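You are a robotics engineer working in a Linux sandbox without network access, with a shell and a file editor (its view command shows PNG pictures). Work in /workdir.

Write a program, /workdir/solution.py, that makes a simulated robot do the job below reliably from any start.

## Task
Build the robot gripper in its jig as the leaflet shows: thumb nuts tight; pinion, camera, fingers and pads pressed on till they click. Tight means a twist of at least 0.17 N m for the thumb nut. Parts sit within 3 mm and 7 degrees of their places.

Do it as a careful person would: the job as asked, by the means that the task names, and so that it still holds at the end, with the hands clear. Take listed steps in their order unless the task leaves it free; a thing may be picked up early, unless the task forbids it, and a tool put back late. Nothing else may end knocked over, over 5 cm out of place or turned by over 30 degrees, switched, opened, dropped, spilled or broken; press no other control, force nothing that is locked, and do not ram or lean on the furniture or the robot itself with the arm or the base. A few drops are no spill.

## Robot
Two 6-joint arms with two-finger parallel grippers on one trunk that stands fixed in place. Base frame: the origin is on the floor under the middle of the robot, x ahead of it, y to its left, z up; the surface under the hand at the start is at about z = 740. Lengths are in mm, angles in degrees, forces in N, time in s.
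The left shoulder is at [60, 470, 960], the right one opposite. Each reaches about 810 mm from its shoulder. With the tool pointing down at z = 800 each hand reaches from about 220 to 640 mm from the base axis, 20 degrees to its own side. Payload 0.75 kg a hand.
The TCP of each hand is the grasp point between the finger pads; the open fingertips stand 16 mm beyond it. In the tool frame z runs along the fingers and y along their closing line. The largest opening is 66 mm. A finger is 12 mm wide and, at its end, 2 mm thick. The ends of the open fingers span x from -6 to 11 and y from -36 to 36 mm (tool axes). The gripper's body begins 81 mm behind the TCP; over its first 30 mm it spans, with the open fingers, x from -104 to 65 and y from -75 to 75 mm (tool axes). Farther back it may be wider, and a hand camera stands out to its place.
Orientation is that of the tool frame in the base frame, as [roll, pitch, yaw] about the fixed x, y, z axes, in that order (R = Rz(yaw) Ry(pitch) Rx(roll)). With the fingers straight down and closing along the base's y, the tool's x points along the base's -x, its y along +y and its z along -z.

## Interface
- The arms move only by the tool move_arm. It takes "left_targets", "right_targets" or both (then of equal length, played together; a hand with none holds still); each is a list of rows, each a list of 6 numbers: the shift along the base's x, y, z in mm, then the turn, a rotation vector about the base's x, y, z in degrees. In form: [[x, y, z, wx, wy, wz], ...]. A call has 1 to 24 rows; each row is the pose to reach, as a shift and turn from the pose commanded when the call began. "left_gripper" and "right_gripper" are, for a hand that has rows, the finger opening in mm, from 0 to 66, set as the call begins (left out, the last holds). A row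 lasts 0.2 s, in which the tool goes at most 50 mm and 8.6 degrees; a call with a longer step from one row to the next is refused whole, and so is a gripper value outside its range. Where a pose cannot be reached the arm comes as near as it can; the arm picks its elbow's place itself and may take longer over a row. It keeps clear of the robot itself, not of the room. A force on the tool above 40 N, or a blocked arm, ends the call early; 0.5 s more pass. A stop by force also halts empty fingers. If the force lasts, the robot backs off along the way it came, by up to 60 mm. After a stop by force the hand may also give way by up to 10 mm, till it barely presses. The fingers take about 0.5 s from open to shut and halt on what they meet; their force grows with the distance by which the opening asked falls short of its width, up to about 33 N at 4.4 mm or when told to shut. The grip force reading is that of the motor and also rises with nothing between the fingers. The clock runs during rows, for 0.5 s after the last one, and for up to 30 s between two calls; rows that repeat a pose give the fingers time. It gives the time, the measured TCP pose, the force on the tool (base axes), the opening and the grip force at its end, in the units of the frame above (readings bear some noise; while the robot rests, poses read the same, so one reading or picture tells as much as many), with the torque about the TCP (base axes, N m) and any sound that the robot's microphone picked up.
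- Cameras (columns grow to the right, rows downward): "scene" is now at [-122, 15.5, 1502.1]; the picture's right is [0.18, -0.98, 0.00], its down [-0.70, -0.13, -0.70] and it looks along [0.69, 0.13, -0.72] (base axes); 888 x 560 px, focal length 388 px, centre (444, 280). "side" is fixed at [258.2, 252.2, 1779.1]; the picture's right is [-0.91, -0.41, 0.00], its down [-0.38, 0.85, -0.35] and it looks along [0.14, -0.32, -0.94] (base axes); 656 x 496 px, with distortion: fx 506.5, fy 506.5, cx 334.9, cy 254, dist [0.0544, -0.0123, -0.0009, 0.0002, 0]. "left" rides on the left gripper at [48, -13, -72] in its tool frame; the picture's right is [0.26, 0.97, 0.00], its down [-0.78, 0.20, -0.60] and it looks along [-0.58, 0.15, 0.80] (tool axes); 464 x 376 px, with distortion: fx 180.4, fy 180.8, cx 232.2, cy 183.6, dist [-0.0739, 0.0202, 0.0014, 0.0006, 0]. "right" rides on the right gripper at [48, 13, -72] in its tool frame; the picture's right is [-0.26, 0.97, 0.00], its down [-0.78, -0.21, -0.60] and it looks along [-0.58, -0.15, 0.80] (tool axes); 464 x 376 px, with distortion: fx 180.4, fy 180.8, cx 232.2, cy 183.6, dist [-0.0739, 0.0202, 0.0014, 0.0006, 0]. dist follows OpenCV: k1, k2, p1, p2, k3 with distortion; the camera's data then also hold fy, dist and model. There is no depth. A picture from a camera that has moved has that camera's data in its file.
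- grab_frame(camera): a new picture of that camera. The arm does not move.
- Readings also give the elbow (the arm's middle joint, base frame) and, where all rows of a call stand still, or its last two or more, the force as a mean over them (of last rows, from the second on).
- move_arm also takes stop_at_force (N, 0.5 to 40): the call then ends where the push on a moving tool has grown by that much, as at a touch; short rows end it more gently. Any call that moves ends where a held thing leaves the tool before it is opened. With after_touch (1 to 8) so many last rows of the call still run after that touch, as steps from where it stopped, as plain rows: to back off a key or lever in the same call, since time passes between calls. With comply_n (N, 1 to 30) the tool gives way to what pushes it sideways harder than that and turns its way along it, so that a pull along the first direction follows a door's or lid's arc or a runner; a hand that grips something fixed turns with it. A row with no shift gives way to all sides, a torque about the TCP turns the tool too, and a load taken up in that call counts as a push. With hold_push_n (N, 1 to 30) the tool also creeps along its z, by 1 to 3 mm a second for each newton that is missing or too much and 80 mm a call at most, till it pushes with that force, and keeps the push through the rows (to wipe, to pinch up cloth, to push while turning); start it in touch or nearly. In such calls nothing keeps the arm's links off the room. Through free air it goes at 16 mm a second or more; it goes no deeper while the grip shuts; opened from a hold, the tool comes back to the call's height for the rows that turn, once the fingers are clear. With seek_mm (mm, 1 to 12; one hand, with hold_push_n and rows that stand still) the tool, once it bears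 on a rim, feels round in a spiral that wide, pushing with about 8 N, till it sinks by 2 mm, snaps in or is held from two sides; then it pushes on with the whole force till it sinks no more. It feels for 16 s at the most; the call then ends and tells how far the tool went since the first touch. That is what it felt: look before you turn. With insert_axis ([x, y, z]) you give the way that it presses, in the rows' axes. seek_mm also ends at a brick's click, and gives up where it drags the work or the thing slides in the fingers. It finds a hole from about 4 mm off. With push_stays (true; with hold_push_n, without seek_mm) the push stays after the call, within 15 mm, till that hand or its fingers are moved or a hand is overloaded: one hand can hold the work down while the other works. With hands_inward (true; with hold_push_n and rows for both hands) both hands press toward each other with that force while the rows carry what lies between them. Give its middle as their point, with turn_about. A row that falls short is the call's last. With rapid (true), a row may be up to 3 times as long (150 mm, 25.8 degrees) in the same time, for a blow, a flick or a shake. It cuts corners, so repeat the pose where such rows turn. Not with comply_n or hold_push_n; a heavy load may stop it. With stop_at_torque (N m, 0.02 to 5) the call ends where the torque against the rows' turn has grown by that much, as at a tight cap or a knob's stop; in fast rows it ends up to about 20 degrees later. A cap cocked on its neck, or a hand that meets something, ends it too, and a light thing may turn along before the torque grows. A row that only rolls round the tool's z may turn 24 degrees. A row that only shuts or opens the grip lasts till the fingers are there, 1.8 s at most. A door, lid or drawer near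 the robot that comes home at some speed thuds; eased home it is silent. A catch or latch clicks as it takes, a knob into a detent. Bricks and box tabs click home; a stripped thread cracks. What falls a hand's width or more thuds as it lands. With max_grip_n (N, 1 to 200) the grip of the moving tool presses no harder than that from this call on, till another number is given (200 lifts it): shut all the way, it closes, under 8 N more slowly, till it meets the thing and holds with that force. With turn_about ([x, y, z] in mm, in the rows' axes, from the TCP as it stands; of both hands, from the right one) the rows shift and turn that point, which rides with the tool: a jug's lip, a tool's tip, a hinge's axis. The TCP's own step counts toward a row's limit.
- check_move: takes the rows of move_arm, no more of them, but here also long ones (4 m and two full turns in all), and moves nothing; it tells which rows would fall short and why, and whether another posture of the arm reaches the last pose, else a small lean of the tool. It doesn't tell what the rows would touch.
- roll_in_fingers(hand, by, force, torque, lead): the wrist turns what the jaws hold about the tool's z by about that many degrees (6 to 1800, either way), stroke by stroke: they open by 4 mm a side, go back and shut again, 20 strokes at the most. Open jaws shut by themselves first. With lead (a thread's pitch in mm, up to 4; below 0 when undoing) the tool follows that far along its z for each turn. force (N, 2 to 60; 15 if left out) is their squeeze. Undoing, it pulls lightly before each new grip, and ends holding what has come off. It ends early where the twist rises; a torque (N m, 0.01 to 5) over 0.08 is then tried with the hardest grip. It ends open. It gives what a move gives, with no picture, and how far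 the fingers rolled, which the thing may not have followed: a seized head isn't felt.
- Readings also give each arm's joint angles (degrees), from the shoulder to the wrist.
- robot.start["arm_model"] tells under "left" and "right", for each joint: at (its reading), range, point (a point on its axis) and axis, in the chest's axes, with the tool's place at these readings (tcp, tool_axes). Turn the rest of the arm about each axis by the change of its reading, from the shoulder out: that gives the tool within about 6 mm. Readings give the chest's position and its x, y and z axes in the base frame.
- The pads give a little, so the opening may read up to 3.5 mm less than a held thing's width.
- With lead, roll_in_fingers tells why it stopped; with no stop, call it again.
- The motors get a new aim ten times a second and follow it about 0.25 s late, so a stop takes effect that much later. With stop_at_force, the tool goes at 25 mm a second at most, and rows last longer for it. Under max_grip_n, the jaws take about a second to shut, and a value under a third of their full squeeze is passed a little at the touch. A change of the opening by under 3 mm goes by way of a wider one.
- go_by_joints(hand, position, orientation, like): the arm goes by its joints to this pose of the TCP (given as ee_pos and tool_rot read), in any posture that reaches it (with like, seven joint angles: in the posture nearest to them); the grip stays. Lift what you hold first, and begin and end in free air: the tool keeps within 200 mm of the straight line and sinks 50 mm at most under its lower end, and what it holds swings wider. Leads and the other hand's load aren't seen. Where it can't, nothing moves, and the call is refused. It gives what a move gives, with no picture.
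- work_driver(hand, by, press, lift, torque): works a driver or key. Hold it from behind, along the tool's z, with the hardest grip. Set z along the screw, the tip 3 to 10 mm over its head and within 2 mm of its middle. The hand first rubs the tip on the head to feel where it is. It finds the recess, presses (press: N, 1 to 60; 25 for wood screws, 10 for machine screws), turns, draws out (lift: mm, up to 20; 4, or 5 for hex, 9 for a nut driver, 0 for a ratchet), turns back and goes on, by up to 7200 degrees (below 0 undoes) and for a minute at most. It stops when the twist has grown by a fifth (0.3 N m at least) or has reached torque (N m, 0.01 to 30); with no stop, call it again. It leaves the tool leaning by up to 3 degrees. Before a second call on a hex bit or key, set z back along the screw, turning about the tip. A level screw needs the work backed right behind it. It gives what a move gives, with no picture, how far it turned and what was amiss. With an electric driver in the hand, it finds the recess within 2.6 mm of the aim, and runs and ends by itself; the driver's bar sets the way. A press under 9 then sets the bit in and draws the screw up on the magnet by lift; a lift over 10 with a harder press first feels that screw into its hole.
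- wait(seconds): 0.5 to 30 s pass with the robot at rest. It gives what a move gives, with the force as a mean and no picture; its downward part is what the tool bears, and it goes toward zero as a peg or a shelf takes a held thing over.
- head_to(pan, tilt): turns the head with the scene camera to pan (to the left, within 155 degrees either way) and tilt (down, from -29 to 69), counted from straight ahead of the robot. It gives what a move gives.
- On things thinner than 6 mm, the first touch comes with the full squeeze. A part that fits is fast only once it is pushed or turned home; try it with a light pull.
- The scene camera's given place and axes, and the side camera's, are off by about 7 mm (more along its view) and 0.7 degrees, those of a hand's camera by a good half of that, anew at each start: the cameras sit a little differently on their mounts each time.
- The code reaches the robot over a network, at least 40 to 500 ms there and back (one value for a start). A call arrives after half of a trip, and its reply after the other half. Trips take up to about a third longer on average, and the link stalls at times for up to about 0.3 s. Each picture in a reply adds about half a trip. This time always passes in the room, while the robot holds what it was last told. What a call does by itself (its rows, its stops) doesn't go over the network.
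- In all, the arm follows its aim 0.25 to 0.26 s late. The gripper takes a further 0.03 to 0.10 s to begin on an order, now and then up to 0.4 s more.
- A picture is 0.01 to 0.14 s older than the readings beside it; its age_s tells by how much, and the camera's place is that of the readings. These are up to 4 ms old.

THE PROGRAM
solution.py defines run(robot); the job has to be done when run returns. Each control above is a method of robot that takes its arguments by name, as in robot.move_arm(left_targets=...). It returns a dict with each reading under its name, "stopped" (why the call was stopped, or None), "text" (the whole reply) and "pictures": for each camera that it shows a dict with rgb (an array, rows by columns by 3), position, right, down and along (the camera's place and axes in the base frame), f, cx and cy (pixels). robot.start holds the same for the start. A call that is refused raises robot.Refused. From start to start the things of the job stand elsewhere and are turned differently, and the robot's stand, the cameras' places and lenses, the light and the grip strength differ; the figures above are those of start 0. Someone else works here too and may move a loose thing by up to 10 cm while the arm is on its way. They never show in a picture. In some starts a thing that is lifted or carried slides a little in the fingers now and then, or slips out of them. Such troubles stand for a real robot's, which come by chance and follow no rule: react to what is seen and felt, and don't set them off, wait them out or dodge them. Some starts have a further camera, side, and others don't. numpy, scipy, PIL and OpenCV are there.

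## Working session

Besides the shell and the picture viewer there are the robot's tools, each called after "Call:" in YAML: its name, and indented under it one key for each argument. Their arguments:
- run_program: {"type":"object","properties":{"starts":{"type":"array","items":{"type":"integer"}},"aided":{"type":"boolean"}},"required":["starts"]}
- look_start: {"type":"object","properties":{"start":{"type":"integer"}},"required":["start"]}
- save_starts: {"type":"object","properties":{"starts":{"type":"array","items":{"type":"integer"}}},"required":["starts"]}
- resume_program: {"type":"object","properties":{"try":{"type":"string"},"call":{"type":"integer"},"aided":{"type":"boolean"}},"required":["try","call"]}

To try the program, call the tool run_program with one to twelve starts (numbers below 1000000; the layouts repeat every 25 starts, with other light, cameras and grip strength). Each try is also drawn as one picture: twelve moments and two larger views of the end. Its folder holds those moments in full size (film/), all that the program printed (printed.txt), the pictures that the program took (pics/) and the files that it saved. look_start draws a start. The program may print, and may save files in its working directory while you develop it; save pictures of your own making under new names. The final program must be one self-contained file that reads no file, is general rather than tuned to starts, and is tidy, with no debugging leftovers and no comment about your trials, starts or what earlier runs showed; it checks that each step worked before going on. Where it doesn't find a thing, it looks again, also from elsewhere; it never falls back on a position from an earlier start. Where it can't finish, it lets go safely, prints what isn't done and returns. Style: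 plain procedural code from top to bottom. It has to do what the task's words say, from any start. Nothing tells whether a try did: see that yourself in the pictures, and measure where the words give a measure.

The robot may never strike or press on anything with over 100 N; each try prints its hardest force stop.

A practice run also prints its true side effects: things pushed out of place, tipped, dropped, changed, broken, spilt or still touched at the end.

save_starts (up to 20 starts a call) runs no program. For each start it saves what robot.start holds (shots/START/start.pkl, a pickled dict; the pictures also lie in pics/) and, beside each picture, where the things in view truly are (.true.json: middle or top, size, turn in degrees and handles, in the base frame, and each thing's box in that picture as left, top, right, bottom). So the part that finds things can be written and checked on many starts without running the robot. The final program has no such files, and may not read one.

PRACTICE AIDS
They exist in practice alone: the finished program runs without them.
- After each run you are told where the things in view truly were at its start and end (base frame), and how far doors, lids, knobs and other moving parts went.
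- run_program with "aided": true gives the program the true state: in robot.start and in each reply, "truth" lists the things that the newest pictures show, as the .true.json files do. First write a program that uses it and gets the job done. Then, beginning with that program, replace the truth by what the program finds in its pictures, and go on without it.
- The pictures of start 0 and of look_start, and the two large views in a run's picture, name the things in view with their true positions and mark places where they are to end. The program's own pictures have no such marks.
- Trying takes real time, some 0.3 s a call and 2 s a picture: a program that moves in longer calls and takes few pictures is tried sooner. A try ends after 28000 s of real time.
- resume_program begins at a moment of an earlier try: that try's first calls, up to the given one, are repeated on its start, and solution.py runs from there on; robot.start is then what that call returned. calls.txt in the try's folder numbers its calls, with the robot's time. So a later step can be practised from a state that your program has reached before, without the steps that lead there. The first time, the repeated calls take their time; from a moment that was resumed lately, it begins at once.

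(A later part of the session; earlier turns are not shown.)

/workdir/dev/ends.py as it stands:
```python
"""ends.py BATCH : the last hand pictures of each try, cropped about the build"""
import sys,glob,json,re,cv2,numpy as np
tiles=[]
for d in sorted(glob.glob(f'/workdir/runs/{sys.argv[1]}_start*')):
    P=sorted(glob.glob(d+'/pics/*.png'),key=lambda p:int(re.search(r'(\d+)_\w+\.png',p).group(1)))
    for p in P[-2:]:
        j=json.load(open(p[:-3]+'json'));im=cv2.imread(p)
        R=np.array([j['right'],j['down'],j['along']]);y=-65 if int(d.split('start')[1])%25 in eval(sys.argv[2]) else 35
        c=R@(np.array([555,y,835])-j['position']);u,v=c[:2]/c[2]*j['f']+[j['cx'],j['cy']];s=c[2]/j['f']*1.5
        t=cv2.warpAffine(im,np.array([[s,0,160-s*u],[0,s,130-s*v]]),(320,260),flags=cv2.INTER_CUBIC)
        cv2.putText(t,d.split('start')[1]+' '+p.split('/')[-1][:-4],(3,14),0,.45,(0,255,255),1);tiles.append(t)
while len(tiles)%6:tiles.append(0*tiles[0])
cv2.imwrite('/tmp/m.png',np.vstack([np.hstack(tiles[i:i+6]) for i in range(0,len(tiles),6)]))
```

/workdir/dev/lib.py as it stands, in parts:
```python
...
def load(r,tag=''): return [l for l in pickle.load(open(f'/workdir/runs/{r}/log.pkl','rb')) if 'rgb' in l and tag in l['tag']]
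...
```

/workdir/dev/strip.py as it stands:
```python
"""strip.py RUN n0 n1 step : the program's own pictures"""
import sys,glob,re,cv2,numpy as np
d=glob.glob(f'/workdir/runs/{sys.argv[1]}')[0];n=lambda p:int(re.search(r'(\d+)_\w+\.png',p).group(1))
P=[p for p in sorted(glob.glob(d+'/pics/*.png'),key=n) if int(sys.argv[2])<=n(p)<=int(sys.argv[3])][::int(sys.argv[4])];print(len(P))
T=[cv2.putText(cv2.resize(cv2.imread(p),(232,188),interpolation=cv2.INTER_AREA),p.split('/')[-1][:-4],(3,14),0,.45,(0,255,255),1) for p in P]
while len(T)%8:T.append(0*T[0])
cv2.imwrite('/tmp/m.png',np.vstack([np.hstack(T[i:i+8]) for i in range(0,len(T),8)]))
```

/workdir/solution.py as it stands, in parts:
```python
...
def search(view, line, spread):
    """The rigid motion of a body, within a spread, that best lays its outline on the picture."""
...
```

Call:
run_program:
  starts: [300,301,302,303,304,305,306,307,308,309,310,311]
  aided: false

```text
start 300: the program ran to its end; ended at 3029 s after 1793 calls; force stops 0; side effects: none; picture: runs/043_start300/film.png
truly, at the start (base frame, mm): servo motor middle [377.0, 68.0, 767.0], turned -83.0 degrees; motor controller middle [520.0, 134.0, 760.0], turned -89.0 degrees; battery pack middle [360.0, 146.0, 760.0], turned -128.0 degrees; guide deck middle [544.0, 254.0, 751.0], turned -102.0 degrees; slotted cover middle [648.0, 208.0, 748.0], turned -83.0 degrees; orange rack bar middle [442.0, -244.0, 757.0], turned -125.0 degrees; steel roller middle [619.0, -247.0, 745.0], turned -91.0 degrees; cover spacer middle [558.0, -368.0, 746.0], turned -110.0 degrees; blue rack bar middle [362.0, -370.0, 757.0], turned -91.0 degrees; steel roller middle [448.0, -163.0, 745.0], turned -55.0 degrees; cover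 spacer middle [532.0, -406.0, 746.0], turned -93.0 degrees; brass pinion middle [473.0, 346.0, 745.0], turned -97.0 degrees; thumb nut middle [687.0, -183.0, 751.0], turned -85.0 degrees; thumb nut middle [556.0, -302.0, 751.0], turned -81.0 degrees; palm camera middle [685.0, -251.0, 749.0], turned -121.0 degrees; orange finger middle [577.0, -246.0, 770.0], turned -80.0 degrees
truly, at the end (base frame, mm): servo motor middle [556.0, -55.0, 779.0], turned -90.0 degrees; motor controller middle [555.0, -99.0, 772.0], turned -90.0 degrees; battery pack middle [556.0, -15.0, 772.0], turned -90.0 degrees; guide deck middle [556.0, -65.0, 795.0], turned -90.0 degrees; slotted cover middle [555.0, -65.0, 816.0], turned -90.0 degrees; orange rack bar middle [560.0, -75.0, 813.0], turned -90.0 degrees; steel roller middle [533.0, -65.0, 801.0], turned -20.0 degrees; cover spacer middle [555.0, 7.0, 802.0], turned -137.0 degrees; blue rack bar middle [551.0, -53.0, 813.0], turned 91.0 degrees; cover spacer middle [555.0, -137.0, 802.0], turned -54.0 degrees; brass pinion middle [556.0, -65.0, 802.0], turned -174.0 degrees; thumb nut middle [555.0, -137.0, 827.0], turned -65.0 degrees; thumb nut middle [556.0, 7.0, 827.0], turned -98.0 degrees; palm camera middle [555.0, -65.0, 826.0], turned -73.0 degrees; orange finger middle [555.0, -103.0, 847.0], turned -90.0 degrees; blue finger middle [555.0, -25.0, 847.0], turned 91.0 degrees
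Mishap: the roller does not sit well in the hand.
A thumb nut is tight at 0.36 N m.
A thumb nut is tight at 0.29 N m.
The gripper is built.

start 301: the program ran to its end; ended at 3062 s after 1594 calls; force stops 0; side effects: none; picture: runs/043_start301/film.png
truly, at the start (base frame, mm): servo motor middle [459.0, 154.0, 767.0], turned -80.0 degrees; motor controller middle [384.0, 152.0, 760.0], turned -71.0 degrees; battery pack middle [309.0, 188.0, 760.0], turned -101.0 degrees; guide deck middle [527.0, 198.0, 751.0], turned -93.0 degrees; slotted cover middle [653.0, 160.0, 748.0], turned -69.0 degrees; orange rack bar middle [316.0, -152.0, 757.0], turned -106.0 degrees; steel roller middle [404.0, -128.0, 745.0], turned -89.0 degrees; cover spacer middle [477.0, -328.0, 746.0], turned -84.0 degrees; blue rack bar middle [324.0, -309.0, 757.0], turned -101.0 degrees; steel roller middle [422.0, -299.0, 745.0], turned -93.0 degrees; cover spacer middle [498.0, -275.0, 746.0], turned -98.0 degrees; brass pinion middle [563.0, 360.0, 745.0], turned -77.0 degrees; thumb nut middle [683.0, -184.0, 751.0], turned -116.0 degrees; thumb nut middle [712.0, -237.0, 751.0], turned -86.0 degrees; palm camera middle [557.0, -267.0, 749.0], turned -96.0 degrees; orange finger middle [600.0, -257.0, 770.0], turned -102.0 degrees
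truly, at the end (base frame, mm): servo motor middle [556.0, -55.0, 779.0], turned -89.0 degrees; motor controller middle [555.0, -98.0, 772.0], turned -90.0 degrees; battery pack middle [556.0, -14.0, 772.0], turned -90.0 degrees; guide deck middle [556.0, -65.0, 795.0], turned -90.0 degrees; slotted cover middle [555.0, -65.0, 816.0], turned -90.0 degrees; orange rack bar middle [561.0, -74.0, 813.0], turned -90.0 degrees; steel roller middle [580.0, -65.0, 801.0], turned -90.0 degrees; cover spacer middle [556.0, 7.0, 802.0], turned -124.0 degrees; blue rack bar middle [551.0, -54.0, 813.0], turned 90.0 degrees; steel roller middle [533.0, -64.0, 801.0], turned -157.0 degrees; cover spacer middle [556.0, -136.0, 802.0], turned -50.0 degrees; brass pinion middle [556.0, -65.0, 802.0], turned -97.0 degrees; thumb nut middle [556.0, 7.0, 827.0], turned -107.0 degrees; thumb nut middle [556.0, -137.0, 827.0], turned -97.0 degrees; palm camera middle [555.0, -65.0, 826.0], turned -17.0 degrees; orange finger middle [556.0, -102.0, 847.0], turned -89.0 degrees
A thumb nut is tight at 0.38 N m.
A thumb nut is tight at 0.33 N m.
The gripper is built.

start 302: the program ran to its end; ended at 3263 s after 1810 calls; force stops 0; side effects: none; picture: runs/043_start302/film.png
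truly, at the start (base frame, mm): servo motor middle [414.0, 158.0, 767.0], turned -106.0 degrees; motor controller middle [397.0, 218.0, 760.0], turned -85.0 degrees; battery pack middle [346.0, 275.0, 760.0], turned -74.0 degrees; guide deck middle [522.0, 162.0, 751.0], turned -87.0 degrees; slotted cover middle [660.0, 248.0, 748.0], turned -108.0 degrees; orange rack bar middle [316.0, -204.0, 757.0], turned -62.0 degrees; steel roller middle [417.0, -122.0, 745.0], turned -59.0 degrees; cover spacer middle [634.0, -319.0, 746.0], turned -77.0 degrees; blue rack bar middle [453.0, -366.0, 757.0], turned -111.0 degrees; steel roller middle [453.0, -212.0, 745.0], turned -79.0 degrees; cover spacer middle [510.0, -418.0, 746.0], turned -115.0 degrees; brass pinion middle [561.0, 316.0, 745.0], turned -110.0 degrees; thumb nut middle [667.0, -127.0, 751.0], turned -58.0 degrees; thumb nut middle [557.0, -254.0, 751.0], turned -67.0 degrees; palm camera middle [619.0, -220.0, 749.0], turned -106.0 degrees; orange finger middle [579.0, -385.0, 770.0], turned -92.0 degrees
truly, at the end (base frame, mm): servo motor middle [556.0, -54.0, 779.0], turned -91.0 degrees; motor controller middle [556.0, -98.0, 772.0], turned -90.0 degrees; battery pack middle [556.0, -14.0, 772.0], turned 90.0 degrees; guide deck middle [555.0, -65.0, 795.0], turned -90.0 degrees; slotted cover middle [555.0, -65.0, 816.0], turned -90.0 degrees; orange rack bar middle [560.0, -74.0, 813.0], turned -89.0 degrees; steel roller middle [579.0, -64.0, 801.0], turned -43.0 degrees; cover spacer middle [555.0, 7.0, 802.0], turned -92.0 degrees; blue rack bar middle [551.0, -54.0, 813.0], turned 90.0 degrees; steel roller middle [532.0, -65.0, 801.0], turned -147.0 degrees; cover spacer middle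 [555.0, -137.0, 802.0], turned -95.0 degrees; brass pinion middle [555.0, -64.0, 802.0], turned -151.0 degrees; thumb nut middle [556.0, -136.0, 827.0], turned -61.0 degrees; thumb nut middle [556.0, 8.0, 827.0], turned -98.0 degrees; palm camera middle [555.0, -65.0, 826.0], turned -67.0 degrees; orange finger middle [556.0, -102.0, 847.0], turned -89.0 degrees
Mishap: the cover slipped out.
A thumb nut is tight at 0.36 N m.
A thumb nut is tight at 0.33 N m.
The gripper is built.

start 303: the program ran to its end; ended at 4076 s after 2030 calls; force stops 0; side effects: none; picture: runs/043_start303/film.png
truly, at the start (base frame, mm): servo motor middle [457.0, 165.0, 767.0], turned -108.0 degrees; motor controller middle [414.0, 297.0, 760.0], turned -72.0 degrees; battery pack middle [364.0, 380.0, 760.0], turned -89.0 degrees; guide deck middle [529.0, 329.0, 751.0], turned -79.0 degrees; slotted cover middle [637.0, 339.0, 748.0], turned -101.0 degrees; orange rack bar middle [393.0, -81.0, 757.0], turned -79.0 degrees; steel roller middle [466.0, -57.0, 745.0], turned -83.0 degrees; cover spacer middle [403.0, -252.0, 746.0], turned -50.0 degrees; blue rack bar middle [464.0, -224.0, 757.0], turned -86.0 degrees; steel roller middle [504.0, -155.0, 745.0], turned -77.0 degrees; cover spacer middle [516.0, -345.0, 746.0], turned -58.0 degrees; brass pinion middle [541.0, 471.0, 745.0], turned -97.0 degrees; thumb nut middle [604.0, -151.0, 751.0], turned -69.0 degrees; thumb nut middle [556.0, -211.0, 751.0], turned -91.0 degrees; palm camera middle [668.0, -86.0, 749.0], turned -94.0 degrees; orange finger middle [608.0, -279.0, 770.0], turned -87.0 degrees
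truly, at the end (base frame, mm): servo motor middle [555.0, 44.0, 779.0], turned -90.0 degrees; motor controller middle [555.0, 0.0, 772.0], turned 90.0 degrees; battery pack middle [555.0, 85.0, 772.0], turned 90.0 degrees; guide deck middle [555.0, 35.0, 795.0], turned -90.0 degrees; slotted cover middle [555.0, 34.0, 816.0], turned -90.0 degrees; steel roller middle [532.0, 35.0, 801.0], turned -20.0 degrees; cover spacer middle [555.0, -37.0, 802.0], turned -111.0 degrees; blue rack bar middle [551.0, 44.0, 813.0], turned 90.0 degrees; cover spacer middle [555.0, 107.0, 802.0], turned 28.0 degrees; brass pinion middle [555.0, 34.0, 802.0], turned -177.0 degrees; thumb nut middle [555.0, -38.0, 827.0], turned -29.0 degrees; thumb nut middle [555.0, 106.0, 827.0], turned -20.0 degrees; palm camera middle [555.0, 34.0, 826.0], turned -72.0 degrees; orange finger middle [556.0, -4.0, 847.0], turned -91.0 degrees; blue finger middle [556.0, 72.0, 847.0], turned 89.0 degrees; orange finger pad middle [556.0, 1.0, 870.0], turned -91.0 degrees
Mishap: the palm camera is not where it was.
Mishap: the palm camera was not gripped.
A thumb nut is tight at 0.24 N m.
A thumb nut is tight at 0.32 N m.
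Mishap: the orange pad is nowhere to be seen.
Mishap: the orange pad is nowhere to be seen.
The gripper is built.

start 304: the program ran to its end; ended at 2996 s after 1641 calls; force stops 0; side effects: none; picture: runs/043_start304/film.png
truly, at the start (base frame, mm): servo motor middle [457.0, 126.0, 767.0], turned -106.0 degrees; motor controller middle [397.0, 169.0, 760.0], turned -116.0 degrees; battery pack middle [368.0, 274.0, 760.0], turned -82.0 degrees; guide deck middle [524.0, 155.0, 751.0], turned -90.0 degrees; slotted cover middle [669.0, 223.0, 748.0], turned -129.0 degrees; orange rack bar middle [433.0, -240.0, 757.0], turned -94.0 degrees; steel roller middle [559.0, -258.0, 745.0], turned -103.0 degrees; cover spacer middle [639.0, -367.0, 746.0], turned -85.0 degrees; blue rack bar middle [369.0, -382.0, 757.0], turned -105.0 degrees; steel roller middle [381.0, -216.0, 745.0], turned -89.0 degrees; cover spacer middle [422.0, -405.0, 746.0], turned -58.0 degrees; brass pinion middle [510.0, 281.0, 745.0], turned -123.0 degrees; thumb nut middle [658.0, -177.0, 751.0], turned -106.0 degrees; thumb nut middle [604.0, -290.0, 751.0], turned -125.0 degrees; palm camera middle [653.0, -223.0, 749.0], turned -95.0 degrees; orange finger middle [598.0, -352.0, 770.0], turned -127.0 degrees
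truly, at the end (base frame, mm): servo motor middle [555.0, -55.0, 779.0], turned -90.0 degrees; motor controller middle [555.0, -99.0, 772.0], turned 90.0 degrees; battery pack middle [556.0, -15.0, 772.0], turned -90.0 degrees; guide deck middle [555.0, -65.0, 795.0], turned -90.0 degrees; slotted cover middle [555.0, -65.0, 816.0], turned -90.0 degrees; orange rack bar middle [559.0, -75.0, 813.0], turned -90.0 degrees; steel roller middle [531.0, -65.0, 801.0], turned -100.0 degrees; cover spacer middle [555.0, -137.0, 802.0], turned -27.0 degrees; blue rack bar middle [550.0, -54.0, 813.0], turned 91.0 degrees; steel roller middle [579.0, -65.0, 801.0], turned -169.0 degrees; brass pinion middle [555.0, -65.0, 802.0], turned -138.0 degrees; thumb nut middle [554.0, -137.0, 827.0], turned -124.0 degrees; thumb nut middle [555.0, 7.0, 827.0], turned -40.0 degrees; palm camera middle [555.0, -65.0, 826.0], turned -45.0 degrees; orange finger middle [554.0, -104.0, 847.0], turned -90.0 degrees; blue finger middle [555.0, -26.0, 847.0], turned 90.0 degrees
A thumb nut is tight at 0.22 N m.
A thumb nut is tight at 0.30 N m.
The gripper is built.

start 305: the program ran to its end; ended at 4037 s after 2096 calls; force stops 0; side effects: none; picture: runs/043_start305/film.png
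truly, at the start (base frame, mm): servo motor middle [403.0, 216.0, 767.0], turned -92.0 degrees; motor controller middle [346.0, 225.0, 760.0], turned -86.0 degrees; battery pack middle [357.0, 379.0, 760.0], turned -54.0 degrees; guide deck middle [532.0, 265.0, 751.0], turned -79.0 degrees; slotted cover middle [658.0, 312.0, 748.0], turned -92.0 degrees; orange rack bar middle [399.0, -110.0, 757.0], turned -91.0 degrees; steel roller middle [480.0, -156.0, 745.0], turned -87.0 degrees; cover spacer middle [470.0, -187.0, 746.0], turned -103.0 degrees; blue rack bar middle [335.0, -148.0, 757.0], turned -100.0 degrees; steel roller middle [528.0, -157.0, 745.0], turned -98.0 degrees; cover spacer middle [544.0, -310.0, 746.0], turned -95.0 degrees; brass pinion middle [563.0, 427.0, 745.0], turned -59.0 degrees; thumb nut middle [467.0, -62.0, 751.0], turned -93.0 degrees; thumb nut middle [609.0, -121.0, 751.0], turned -93.0 degrees; palm camera middle [658.0, -142.0, 749.0], turned -113.0 degrees; orange finger middle [571.0, -200.0, 770.0], turned -95.0 degrees
truly, at the end (base frame, mm): servo motor middle [555.0, 46.0, 779.0], turned -90.0 degrees; motor controller middle [555.0, 2.0, 772.0], turned -90.0 degrees; battery pack middle [556.0, 86.0, 772.0], turned 90.0 degrees; guide deck middle [555.0, 35.0, 795.0], turned -90.0 degrees; slotted cover middle [555.0, 35.0, 816.0], turned -90.0 degrees; orange rack bar middle [561.0, 25.0, 813.0], turned -90.0 degrees; steel roller middle [532.0, 35.0, 801.0], turned 4.0 degrees; cover spacer middle [555.0, -37.0, 802.0], turned -112.0 degrees; blue rack bar middle [550.0, 45.0, 813.0], turned 90.0 degrees; steel roller middle [579.0, 35.0, 801.0], turned 9.0 degrees; cover spacer middle [556.0, 107.0,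 802.0], turned -43.0 degrees; brass pinion middle [555.0, 36.0, 802.0], turned -143.0 degrees; thumb nut middle [555.0, -36.0, 827.0], turned 50.0 degrees; thumb nut middle [556.0, 108.0, 827.0], turned -117.0 degrees; palm camera middle [555.0, 35.0, 826.0], turned -82.0 degrees; orange finger middle [556.0, -3.0, 847.0], turned -89.0 degrees
Mishap: the roller did not find its place.
Mishap: the roller did not find its place.
Mishap: the thumb nut slipped out.
A thumb nut is tight at 0.33 N m.
Mishap: the thumb nut slipped out.
Mishap: the thumb nut slipped out.
A thumb nut is tight at 0.34 N m.
The gripper is built.

start 306: the program ran to its end; ended at 3385 s after 1890 calls; force stops 0; side effects: none; picture: runs/043_start306/film.png
truly, at the start (base frame, mm): servo motor middle [367.0, 150.0, 767.0], turned -127.0 degrees; motor controller middle [407.0, 230.0, 760.0], turned -123.0 degrees; battery pack middle [538.0, 413.0, 760.0], turned -67.0 degrees; guide deck middle [533.0, 278.0, 751.0], turned -78.0 degrees; slotted cover middle [683.0, 324.0, 748.0], turned -103.0 degrees; orange rack bar middle [336.0, -130.0, 757.0], turned -59.0 degrees; steel roller middle [405.0, -88.0, 745.0], turned -109.0 degrees; cover spacer middle [409.0, -201.0, 746.0], turned -81.0 degrees; blue rack bar middle [354.0, -262.0, 757.0], turned -84.0 degrees; steel roller middle [641.0, -128.0, 745.0], turned -69.0 degrees; cover spacer middle [403.0, -256.0, 746.0], turned -91.0 degrees; brass pinion middle [591.0, 416.0, 745.0], turned -73.0 degrees; thumb nut middle [585.0, -142.0, 751.0], turned -75.0 degrees; thumb nut middle [569.0, -209.0, 751.0], turned -77.0 degrees; palm camera middle [658.0, -63.0, 749.0], turned -74.0 degrees; orange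 finger middle [551.0, -265.0, 770.0], turned -100.0 degrees
truly, at the end (base frame, mm): servo motor middle [556.0, 45.0, 779.0], turned -90.0 degrees; motor controller middle [556.0, 1.0, 772.0], turned 90.0 degrees; battery pack middle [556.0, 85.0, 772.0], turned 90.0 degrees; guide deck middle [555.0, 35.0, 795.0], turned -90.0 degrees; slotted cover middle [555.0, 35.0, 816.0], turned 90.0 degrees; orange rack bar middle [561.0, 26.0, 813.0], turned -90.0 degrees; steel roller middle [579.0, 35.0, 801.0], turned -38.0 degrees; cover spacer middle [555.0, -37.0, 802.0], turned -140.0 degrees; blue rack bar middle [550.0, 45.0, 813.0], turned 90.0 degrees; steel roller middle [532.0, 35.0, 801.0], turned -36.0 degrees; cover spacer middle [555.0, 107.0, 802.0], turned 10.0 degrees; brass pinion middle [556.0, 35.0, 802.0], turned -142.0 degrees; thumb nut middle [555.0, 108.0, 827.0], turned -34.0 degrees; thumb nut middle [556.0, -36.0, 827.0], turned -108.0 degrees; palm camera middle [555.0, 35.0, 826.0], turned -95.0 degrees; orange finger middle [556.0, -2.0, 847.0], turned -90.0 degrees
Mishap: the orange rack did not find its place.
Mishap: the thumb nut slipped out.
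A thumb nut is tight at 0.33 N m.
A thumb nut is tight at 0.33 N m.
The gripper is built.

start 307: the program ran to its end; ended at 3352 s after 1760 calls; force stops 0; side effects: none; picture: runs/043_start307/film.png
truly, at the start (base frame, mm): servo motor middle [398.0, 206.0, 767.0], turned -92.0 degrees; motor controller middle [449.0, 206.0, 760.0], turned -81.0 degrees; battery pack middle [328.0, 325.0, 760.0], turned -103.0 degrees; guide deck middle [522.0, 271.0, 751.0], turned -86.0 degrees; slotted cover middle [633.0, 348.0, 748.0], turned -87.0 degrees; orange rack bar middle [384.0, -180.0, 757.0], turned -67.0 degrees; steel roller middle [405.0, -20.0, 745.0], turned -58.0 degrees; cover spacer middle [383.0, -261.0, 746.0], turned -50.0 degrees; blue rack bar middle [435.0, -323.0, 757.0], turned -95.0 degrees; steel roller middle [431.0, -129.0, 745.0], turned -83.0 degrees; cover spacer middle [605.0, -357.0, 746.0], turned -67.0 degrees; brass pinion middle [388.0, 379.0, 745.0], turned -94.0 degrees; thumb nut middle [611.0, -107.0, 751.0], turned -73.0 degrees; thumb nut middle [559.0, -194.0, 751.0], turned -86.0 degrees; palm camera middle [622.0, -155.0, 749.0], turned -99.0 degrees; orange finger middle [480.0, -209.0, 770.0], turned -82.0 degrees
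truly, at the end (base frame, mm): servo motor middle [555.0, 45.0, 779.0], turned -90.0 degrees; motor controller middle [555.0, 0.0, 772.0], turned -90.0 degrees; battery pack middle [555.0, 85.0, 772.0], turned 89.0 degrees; guide deck middle [555.0, 35.0, 795.0], turned -90.0 degrees; slotted cover middle [555.0, 35.0, 816.0], turned -90.0 degrees; orange rack bar middle [560.0, 25.0, 813.0], turned -92.0 degrees; steel roller middle [578.0, 35.0, 801.0], turned -76.0 degrees; cover spacer middle [555.0, 107.0, 802.0], turned -58.0 degrees; blue rack bar middle [550.0, 44.0, 813.0], turned 90.0 degrees; steel roller middle [532.0, 35.0, 801.0], turned -36.0 degrees; cover spacer middle [555.0, -37.0, 802.0], turned -23.0 degrees; brass pinion middle [555.0, 35.0, 802.0], turned 170.0 degrees; thumb nut middle [554.0, -38.0, 827.0], turned -61.0 degrees; thumb nut middle [555.0, 106.0, 827.0], turned -49.0 degrees; palm camera middle [555.0, 35.0, 826.0], turned -59.0 degrees; orange finger middle [554.0, -3.0, 847.0], turned -91.0 degrees
Mishap: the spacer is not where it was.
A thumb nut is tight at 0.26 N m.
A thumb nut is tight at 0.30 N m.
The gripper is built.

start 308: the program ran to its end; ended at 3548 s after 1812 calls; force stops 0; side effects: none; picture: runs/043_start308/film.png
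truly, at the start (base frame, mm): servo motor middle [411.0, 139.0, 767.0], turned -90.0 degrees; motor controller middle [428.0, 222.0, 760.0], turned -114.0 degrees; battery pack middle [467.0, 306.0, 760.0], turned -76.0 degrees; guide deck middle [550.0, 196.0, 751.0], turned -96.0 degrees; slotted cover middle [643.0, 201.0, 748.0], turned -95.0 degrees; orange rack bar middle [350.0, -155.0, 757.0], turned -79.0 degrees; steel roller middle [459.0, -142.0, 745.0], turned -117.0 degrees; cover spacer middle [480.0, -395.0, 746.0], turned -62.0 degrees; blue rack bar middle [328.0, -370.0, 757.0], turned -74.0 degrees; steel roller middle [417.0, -220.0, 745.0], turned -55.0 degrees; cover spacer middle [488.0, -337.0, 746.0], turned -109.0 degrees; brass pinion middle [513.0, 332.0, 745.0], turned -106.0 degrees; thumb nut middle [657.0, -187.0, 751.0], turned -97.0 degrees; thumb nut middle [600.0, -310.0, 751.0], turned -102.0 degrees; palm camera middle [659.0, -131.0, 749.0], turned -106.0 degrees; orange finger middle [590.0, -383.0, 770.0], turned -57.0 degrees
truly, at the end (base frame, mm): servo motor middle [555.0, -55.0, 779.0], turned -91.0 degrees; motor controller middle [555.0, -98.0, 772.0], turned -90.0 degrees; battery pack middle [556.0, -14.0, 772.0], turned -91.0 degrees; guide deck middle [555.0, -65.0, 795.0], turned -90.0 degrees; slotted cover middle [555.0, -64.0, 816.0], turned -90.0 degrees; orange rack bar middle [560.0, -74.0, 813.0], turned -90.0 degrees; steel roller middle [578.0, -65.0, 801.0], turned 158.0 degrees; cover spacer middle [555.0, -136.0, 802.0], turned -107.0 degrees; blue rack bar middle [550.0, -54.0, 813.0], turned 90.0 degrees; steel roller middle [531.0, -65.0, 801.0], turned -149.0 degrees; cover spacer middle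 [556.0, 8.0, 802.0], turned -159.0 degrees; brass pinion middle [555.0, -65.0, 802.0], turned -117.0 degrees; thumb nut middle [555.0, -136.0, 827.0], turned -100.0 degrees; thumb nut middle [556.0, 8.0, 827.0], turned -8.0 degrees; palm camera middle [555.0, -64.0, 826.0], turned -167.0 degrees; orange finger middle [555.0, -102.0, 847.0], turned -90.0 degrees
Mishap: the left hand did not get to its place.
A thumb nut is tight at 0.34 N m.
A thumb nut is tight at 0.40 N m.
Mishap: the blue finger did not find its place.
The gripper is built.

start 309: the program ran to its end; ended at 3265 s after 1844 calls; force stops 0; side effects: none; picture: runs/043_start309/film.png
truly, at the start (base frame, mm): servo motor middle [397.0, 20.0, 767.0], turned -56.0 degrees; motor controller middle [311.0, 168.0, 760.0], turned -127.0 degrees; battery pack middle [401.0, 260.0, 760.0], turned -127.0 degrees; guide deck middle [550.0, 204.0, 751.0], turned -89.0 degrees; slotted cover middle [645.0, 237.0, 748.0], turned -97.0 degrees; orange rack bar middle [341.0, -203.0, 757.0], turned -96.0 degrees; steel roller middle [449.0, -251.0, 745.0], turned -65.0 degrees; cover spacer middle [575.0, -383.0, 746.0], turned -102.0 degrees; blue rack bar middle [464.0, -324.0, 757.0], turned -89.0 degrees; steel roller middle [511.0, -302.0, 745.0], turned -106.0 degrees; cover spacer middle [512.0, -339.0, 746.0], turned -103.0 degrees; brass pinion middle [439.0, 216.0, 745.0], turned -97.0 degrees; thumb nut middle [662.0, -187.0, 751.0], turned -62.0 degrees; thumb nut middle [616.0, -283.0, 751.0], turned -122.0 degrees; palm camera middle [611.0, -211.0, 749.0], turned -71.0 degrees; orange finger middle [565.0, -345.0, 770.0], turned -78.0 degrees
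truly, at the end (base frame, mm): servo motor middle [554.0, -56.0, 779.0], turned -90.0 degrees; motor controller middle [555.0, -100.0, 772.0], turned -90.0 degrees; battery pack middle [555.0, -16.0, 772.0], turned -91.0 degrees; guide deck middle [554.0, -65.0, 795.0], turned -90.0 degrees; slotted cover middle [554.0, -66.0, 816.0], turned -90.0 degrees; orange rack bar middle [559.0, -75.0, 813.0], turned -89.0 degrees; steel roller middle [578.0, -65.0, 801.0], turned -147.0 degrees; cover spacer middle [554.0, -138.0, 802.0], turned 139.0 degrees; blue rack bar middle [549.0, -55.0, 813.0], turned 91.0 degrees; steel roller middle [531.0, -65.0, 801.0], turned -160.0 degrees; cover spacer middle [554.0, 6.0, 802.0], turned -152.0 degrees; brass pinion middle [554.0, -66.0, 802.0], turned -110.0 degrees; thumb nut middle [555.0, -138.0, 827.0], turned -91.0 degrees; thumb nut middle [555.0, 6.0, 827.0], turned -34.0 degrees; palm camera middle [554.0, -66.0, 826.0], turned -39.0 degrees; orange finger middle [555.0, -103.0, 847.0], turned -88.0 degrees
A thumb nut is tight at 0.27 N m.
A thumb nut is tight at 0.31 N m.
The gripper is built.

start 310: the program ran to its end; ended at 2950 s after 1727 calls; force stops 0; side effects: none; picture: runs/043_start310/film.png
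truly, at the start (base frame, mm): servo motor middle [361.0, 200.0, 767.0], turned -90.0 degrees; motor controller middle [436.0, 226.0, 760.0], turned -76.0 degrees; battery pack middle [375.0, 314.0, 760.0], turned -65.0 degrees; guide deck middle [521.0, 301.0, 751.0], turned -82.0 degrees; slotted cover middle [639.0, 356.0, 748.0], turned -85.0 degrees; orange rack bar middle [412.0, -52.0, 757.0], turned -74.0 degrees; steel roller middle [432.0, -117.0, 745.0], turned -55.0 degrees; cover spacer middle [444.0, -159.0, 746.0], turned -66.0 degrees; blue rack bar middle [400.0, -293.0, 757.0], turned -113.0 degrees; steel roller middle [484.0, -147.0, 745.0], turned -52.0 degrees; cover spacer middle [454.0, -208.0, 746.0], turned -125.0 degrees; brass pinion middle [446.0, 341.0, 745.0], turned -65.0 degrees; thumb nut middle [565.0, -133.0, 751.0], turned -101.0 degrees; thumb nut middle [609.0, -115.0, 751.0], turned -100.0 degrees; palm camera middle [663.0, -77.0, 749.0], turned -101.0 degrees; orange finger middle [585.0, -278.0, 770.0], turned -58.0 degrees
truly, at the end (base frame, mm): servo motor middle [555.0, 45.0, 779.0], turned -90.0 degrees; motor controller middle [555.0, 1.0, 772.0], turned -90.0 degrees; battery pack middle [555.0, 85.0, 772.0], turned 90.0 degrees; guide deck middle [555.0, 34.0, 795.0], turned -90.0 degrees; slotted cover middle [555.0, 36.0, 816.0], turned -90.0 degrees; orange rack bar middle [560.0, 25.0, 813.0], turned -89.0 degrees; steel roller middle [579.0, 34.0, 801.0], turned -3.0 degrees; cover spacer middle [555.0, 107.0, 802.0], turned -47.0 degrees; blue rack bar middle [550.0, 46.0, 813.0], turned 90.0 degrees; steel roller middle [532.0, 35.0, 801.0], turned -25.0 degrees; cover spacer middle [555.0, -37.0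, 802.0], turned -162.0 degrees; brass pinion middle [555.0, 35.0, 802.0], turned -143.0 degrees; thumb nut middle [554.0, 107.0, 827.0], turned -150.0 degrees; thumb nut middle [555.0, -37.0, 827.0], turned -81.0 degrees; palm camera middle [555.0, 36.0, 826.0], turned -80.0 degrees; orange finger middle [556.0, -4.0, 848.0], turned -88.0 degrees
A thumb nut is tight at 0.32 N m.
A thumb nut is tight at 0.25 N m.
The gripper is built.

start 311: the program ran to its end; ended at 3486 s after 1821 calls; force stops 0; side effects: none; picture: runs/043_start311/film.png
truly, at the start (base frame, mm): servo motor middle [394.0, 24.0, 767.0], turned -57.0 degrees; motor controller middle [344.0, 149.0, 760.0], turned -70.0 degrees; battery pack middle [398.0, 278.0, 760.0], turned -70.0 degrees; guide deck middle [542.0, 247.0, 751.0], turned -108.0 degrees; slotted cover middle [649.0, 219.0, 748.0], turned -95.0 degrees; orange rack bar middle [357.0, -242.0, 757.0], turned -93.0 degrees; steel roller middle [474.0, -238.0, 745.0], turned -87.0 degrees; cover spacer middle [439.0, -376.0, 746.0], turned -102.0 degrees; blue rack bar middle [420.0, -245.0, 757.0], turned -81.0 degrees; steel roller middle [435.0, -157.0, 745.0], turned -68.0 degrees; cover spacer middle [630.0, -441.0, 746.0], turned -98.0 degrees; brass pinion middle [411.0, 382.0, 745.0], turned -68.0 degrees; thumb nut middle [663.0, -116.0, 751.0], turned -64.0 degrees; thumb nut middle [664.0, -184.0, 751.0], turned -71.0 degrees; palm camera middle [692.0, -232.0, 749.0], turned -75.0 degrees; orange finger middle [587.0, -277.0, 770.0], turned -103.0 degrees
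truly, at the end (base frame, mm): servo motor middle [556.0, -55.0, 779.0], turned -89.0 degrees; motor controller middle [555.0, -99.0, 772.0], turned -90.0 degrees; battery pack middle [556.0, -15.0, 772.0], turned -90.0 degrees; guide deck middle [555.0, -65.0, 795.0], turned -90.0 degrees; slotted cover middle [556.0, -65.0, 816.0], turned -90.0 degrees; orange rack bar middle [560.0, -74.0, 813.0], turned -89.0 degrees; steel roller middle [532.0, -65.0, 801.0], turned -160.0 degrees; cover spacer middle [556.0, 7.0, 802.0], turned -141.0 degrees; blue rack bar middle [551.0, -55.0, 813.0], turned 90.0 degrees; steel roller middle [579.0, -65.0, 801.0], turned -157.0 degrees; cover spacer middle [555.0, -137.0, 802.0], turned -137.0 degrees; brass pinion middle [556.0, -65.0, 802.0], turned -72.0 degrees; thumb nut middle [556.0, 7.0, 827.0], turned -65.0 degrees; thumb nut middle [555.0, -137.0, 827.0], turned -76.0 degrees; palm camera middle [556.0, -65.0, 826.0], turned -4.0 degrees; orange finger middle [555.0, -102.0, 847.0], turned -89.0 degrees
A thumb nut is tight at 0.42 N m.
A thumb nut is tight at 0.21 N m.
The gripper is built.
```

```bash
cd /workdir; python dev/ends.py 043 "(0,1,2,4,8,9,11)"; python - <<'E'
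import glob,json,re,cv2,numpy as np
tiles=[]
for d,y,cov in (('043_start300',-65,(648,208)),('043_start303',35,(637,339)),('043_start304',-65,(669,223)),('042_start312',35,(630,329)),('042_start316',35,(628,284)),('042_start320',35,(627,255))):
    n=lambda p:int(re.search(r'(\d+)_\w+\.png',p).group(1))
    P=[p for p in sorted(glob.glob(f'runs/{d}/pics/*.png'),key=n) if n(p)>600]
    for i,p in enumerate(P):
        j=json.load(open(p[:-3]+'json'));v=np.array([*cov,745])-j['position']
        if np.linalg.norm(v)<260 and v@j['along']/np.linalg.norm(v)>0.9:break
    for p in P[i-4:i]:
        j=json.load(open(p[:-3]+'json'));im=cv2.imread(p);R=np.array([j['right'],j['down'],j['along']])
        c=R@(np.array([555,y,805])-j['position']);u,v=c[:2]/c[2]*j['f']+[j['cx'],j['cy']];s=c[2]/j['f']*1.6
        t=cv2.warpAffine(im,np.array([[s,0,160-s*u],[0,s,130-s*v]]),(320,260),flags=cv2.INTER_CUBIC)
        cv2.putText(t,d[-3:]+' '+p.split('/')[-1][:-4],(3,14),0,.45,(0,255,255),1);tiles.append(t)
cv2.imwrite('/tmp/m2.png',np.vstack([np.hstack(tiles[i:i+6]) for i in range(0,len(tiles),6)]))
E
cmp solution.py dev/final_042.py && echo same
```

```text
same
```

View /tmp/m.png

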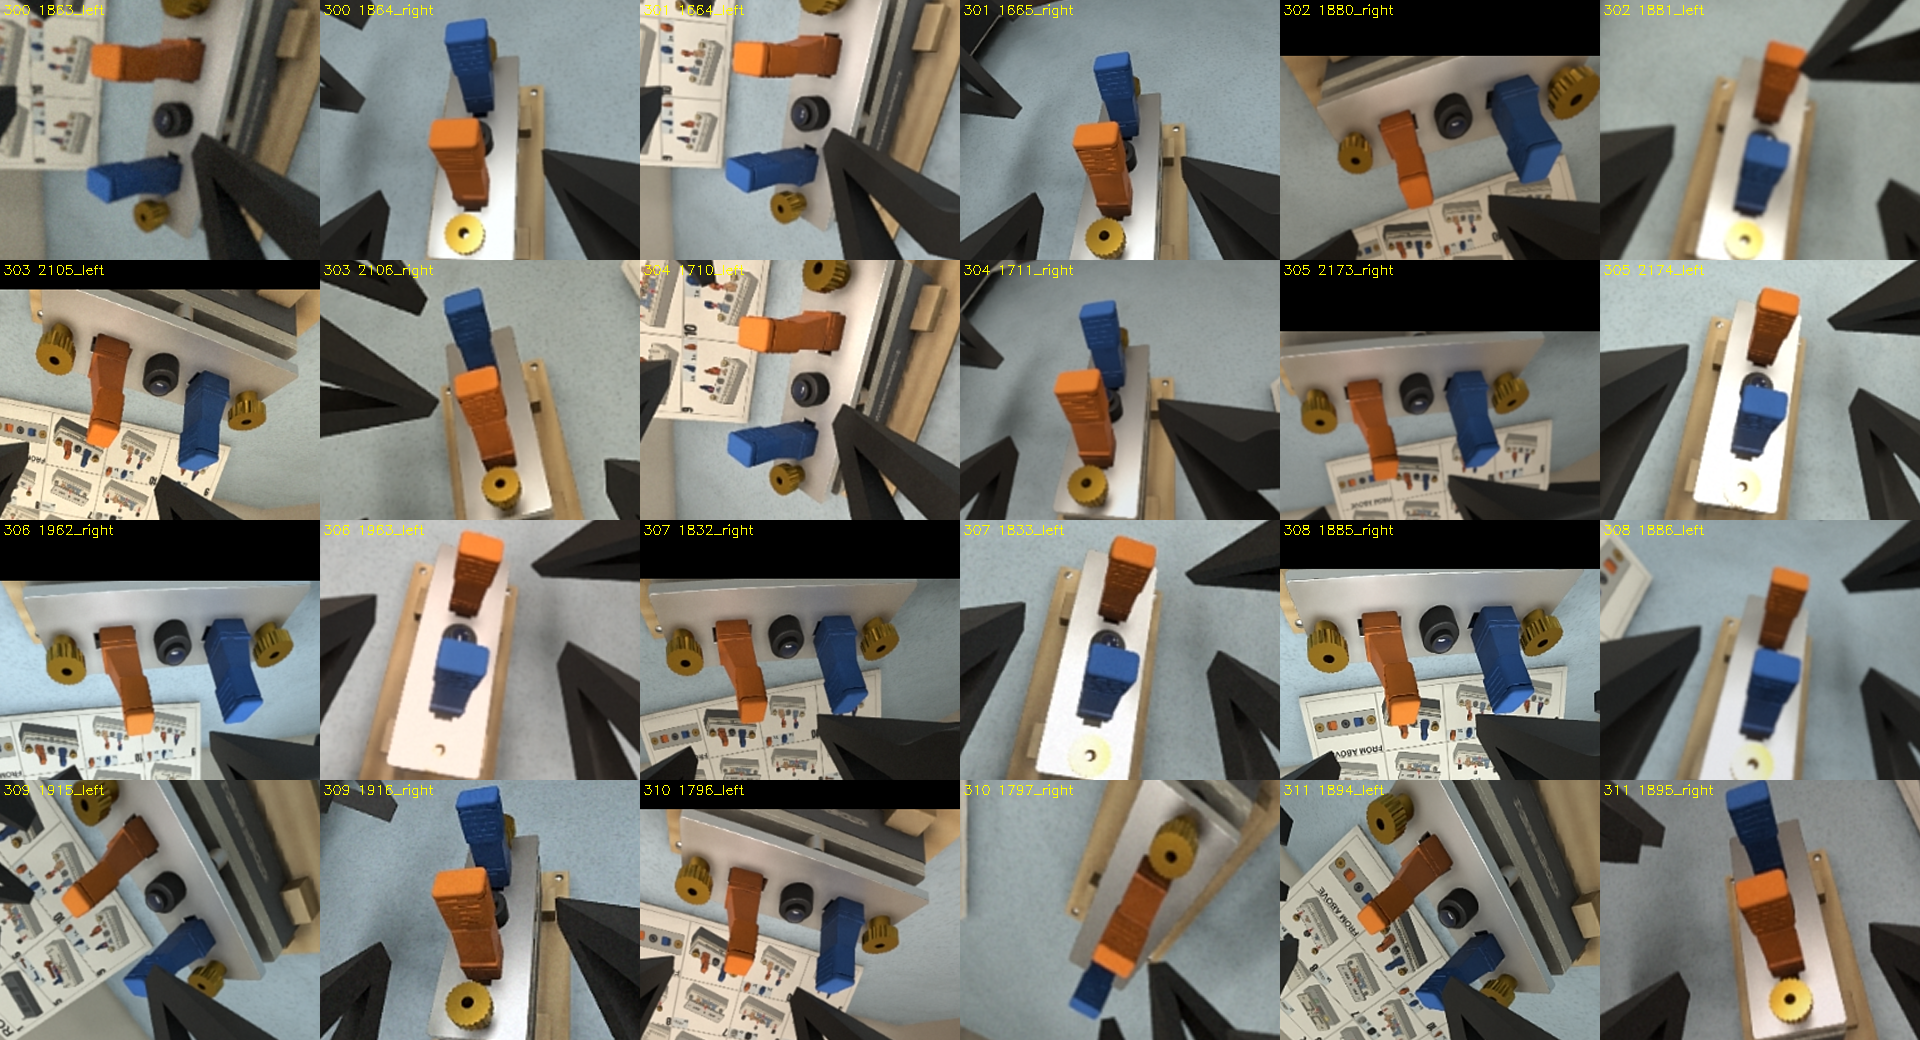

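View /tmp/m2.png

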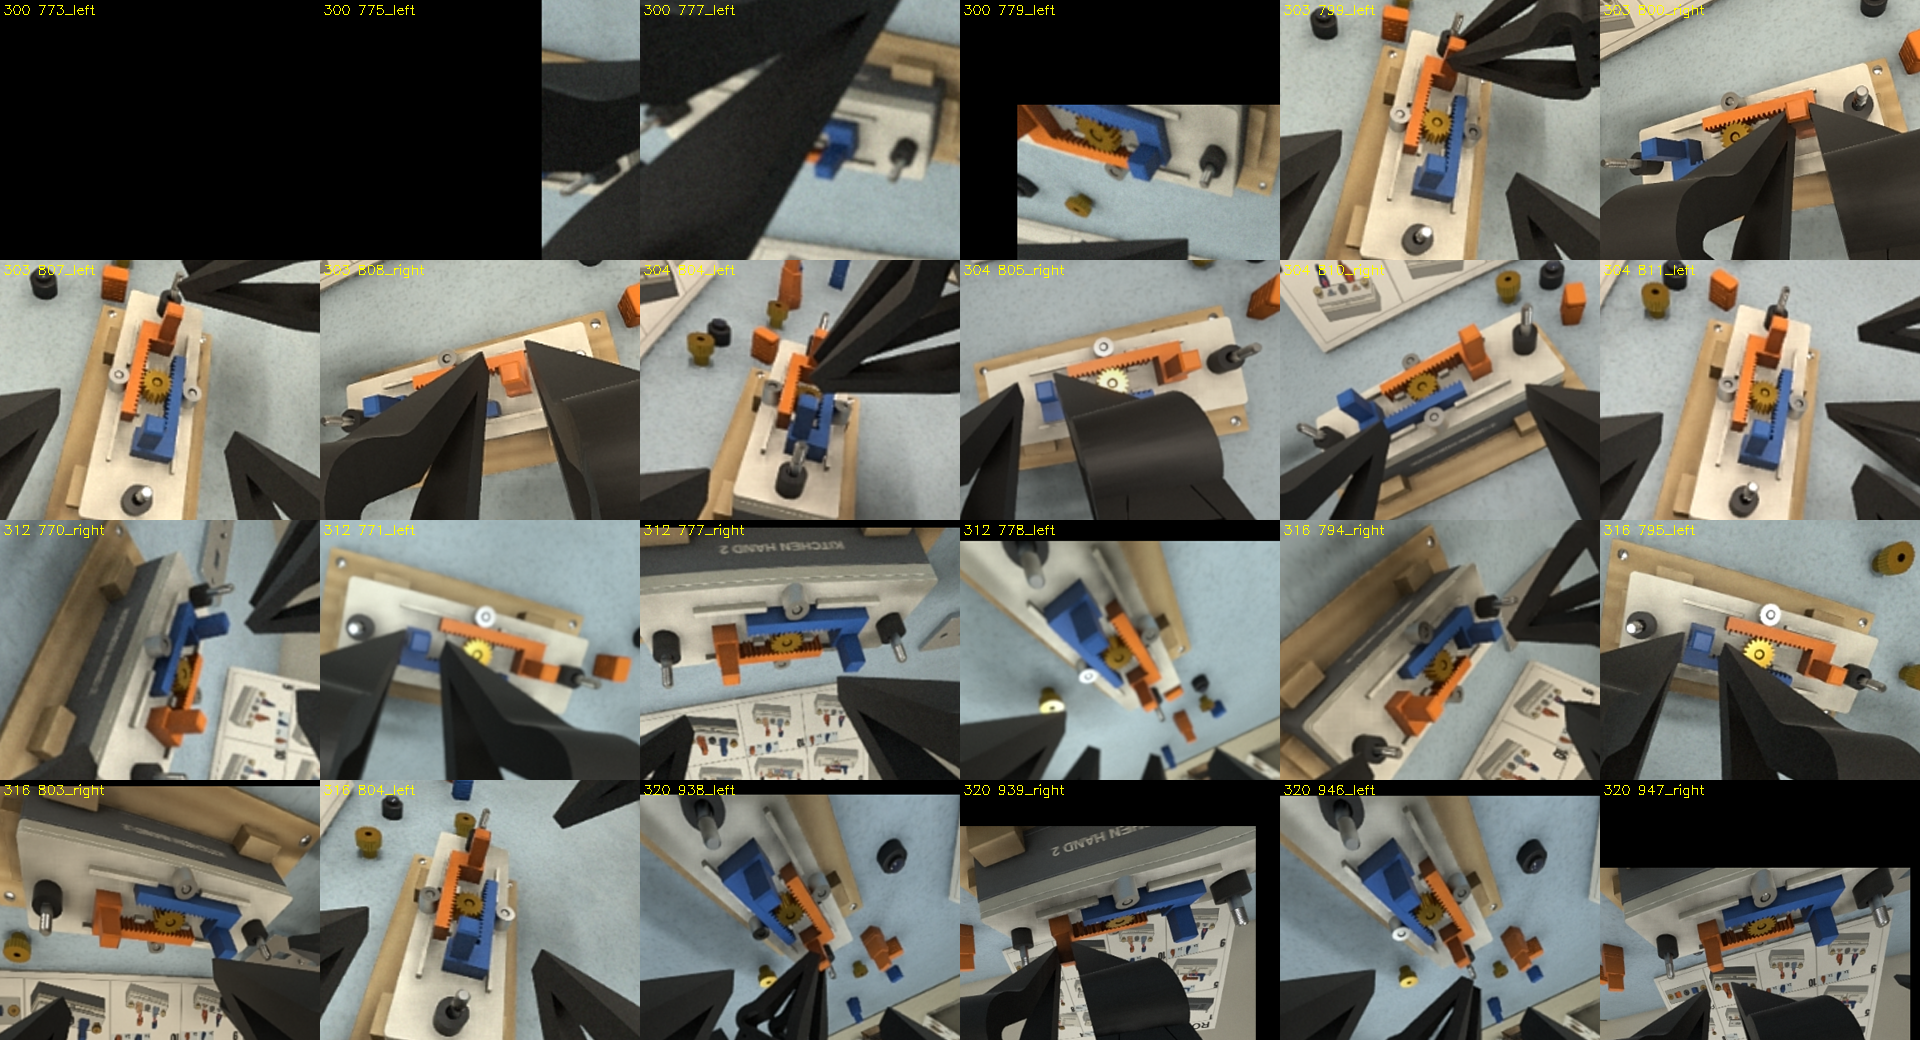

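```bash
cd /workdir && cat runs/04[23]_start*/printed.txt | sed 's/[0-9]\.[0-9]\+/N/' | sort | uniq -c | sort -rn; grep -l slipped runs/04[23]_start*/printed.txt | wc -l; grep -l Mishap runs/04[23]_start*/printed.txt | wc -l; cat runs/04[23]_start*/printed.txt | grep -c Mishap; cat runs/04[23]_start*/printed.txt | grep -o "0\.[0-9]*" | sort | sed -n '1p;$p'
```

```text
     48 A thumb nut is tight at N N m.
     24 The gripper is built.
      5 Mishap: the thumb nut slipped out.
      4 Mishap: the roller did not find its place.
      2 Mishap: the palm camera is not where it was.
      2 Mishap: the orange pad is nowhere to be seen.
      2 Mishap: the cover slipped out.
      1 Mishap: the thumb nut is not on its stud.
      1 Mishap: the spacer is not where it was.
      1 Mishap: the roller does not sit well in the hand.
      1 Mishap: the pinion slipped out.
      1 Mishap: the palm camera was not gripped.
      1 Mishap: the orange rack did not find its place.
      1 Mishap: the left hand did not get to its place.
      1 Mishap: the blue finger did not find its place.
      1 Mishap: no grip brings the palm camera to its place.
6
13
24
0.21
0.45
```

```bash
cd /workdir && python dev/strip.py 043_start300 830 960 1
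```

```text
39
```

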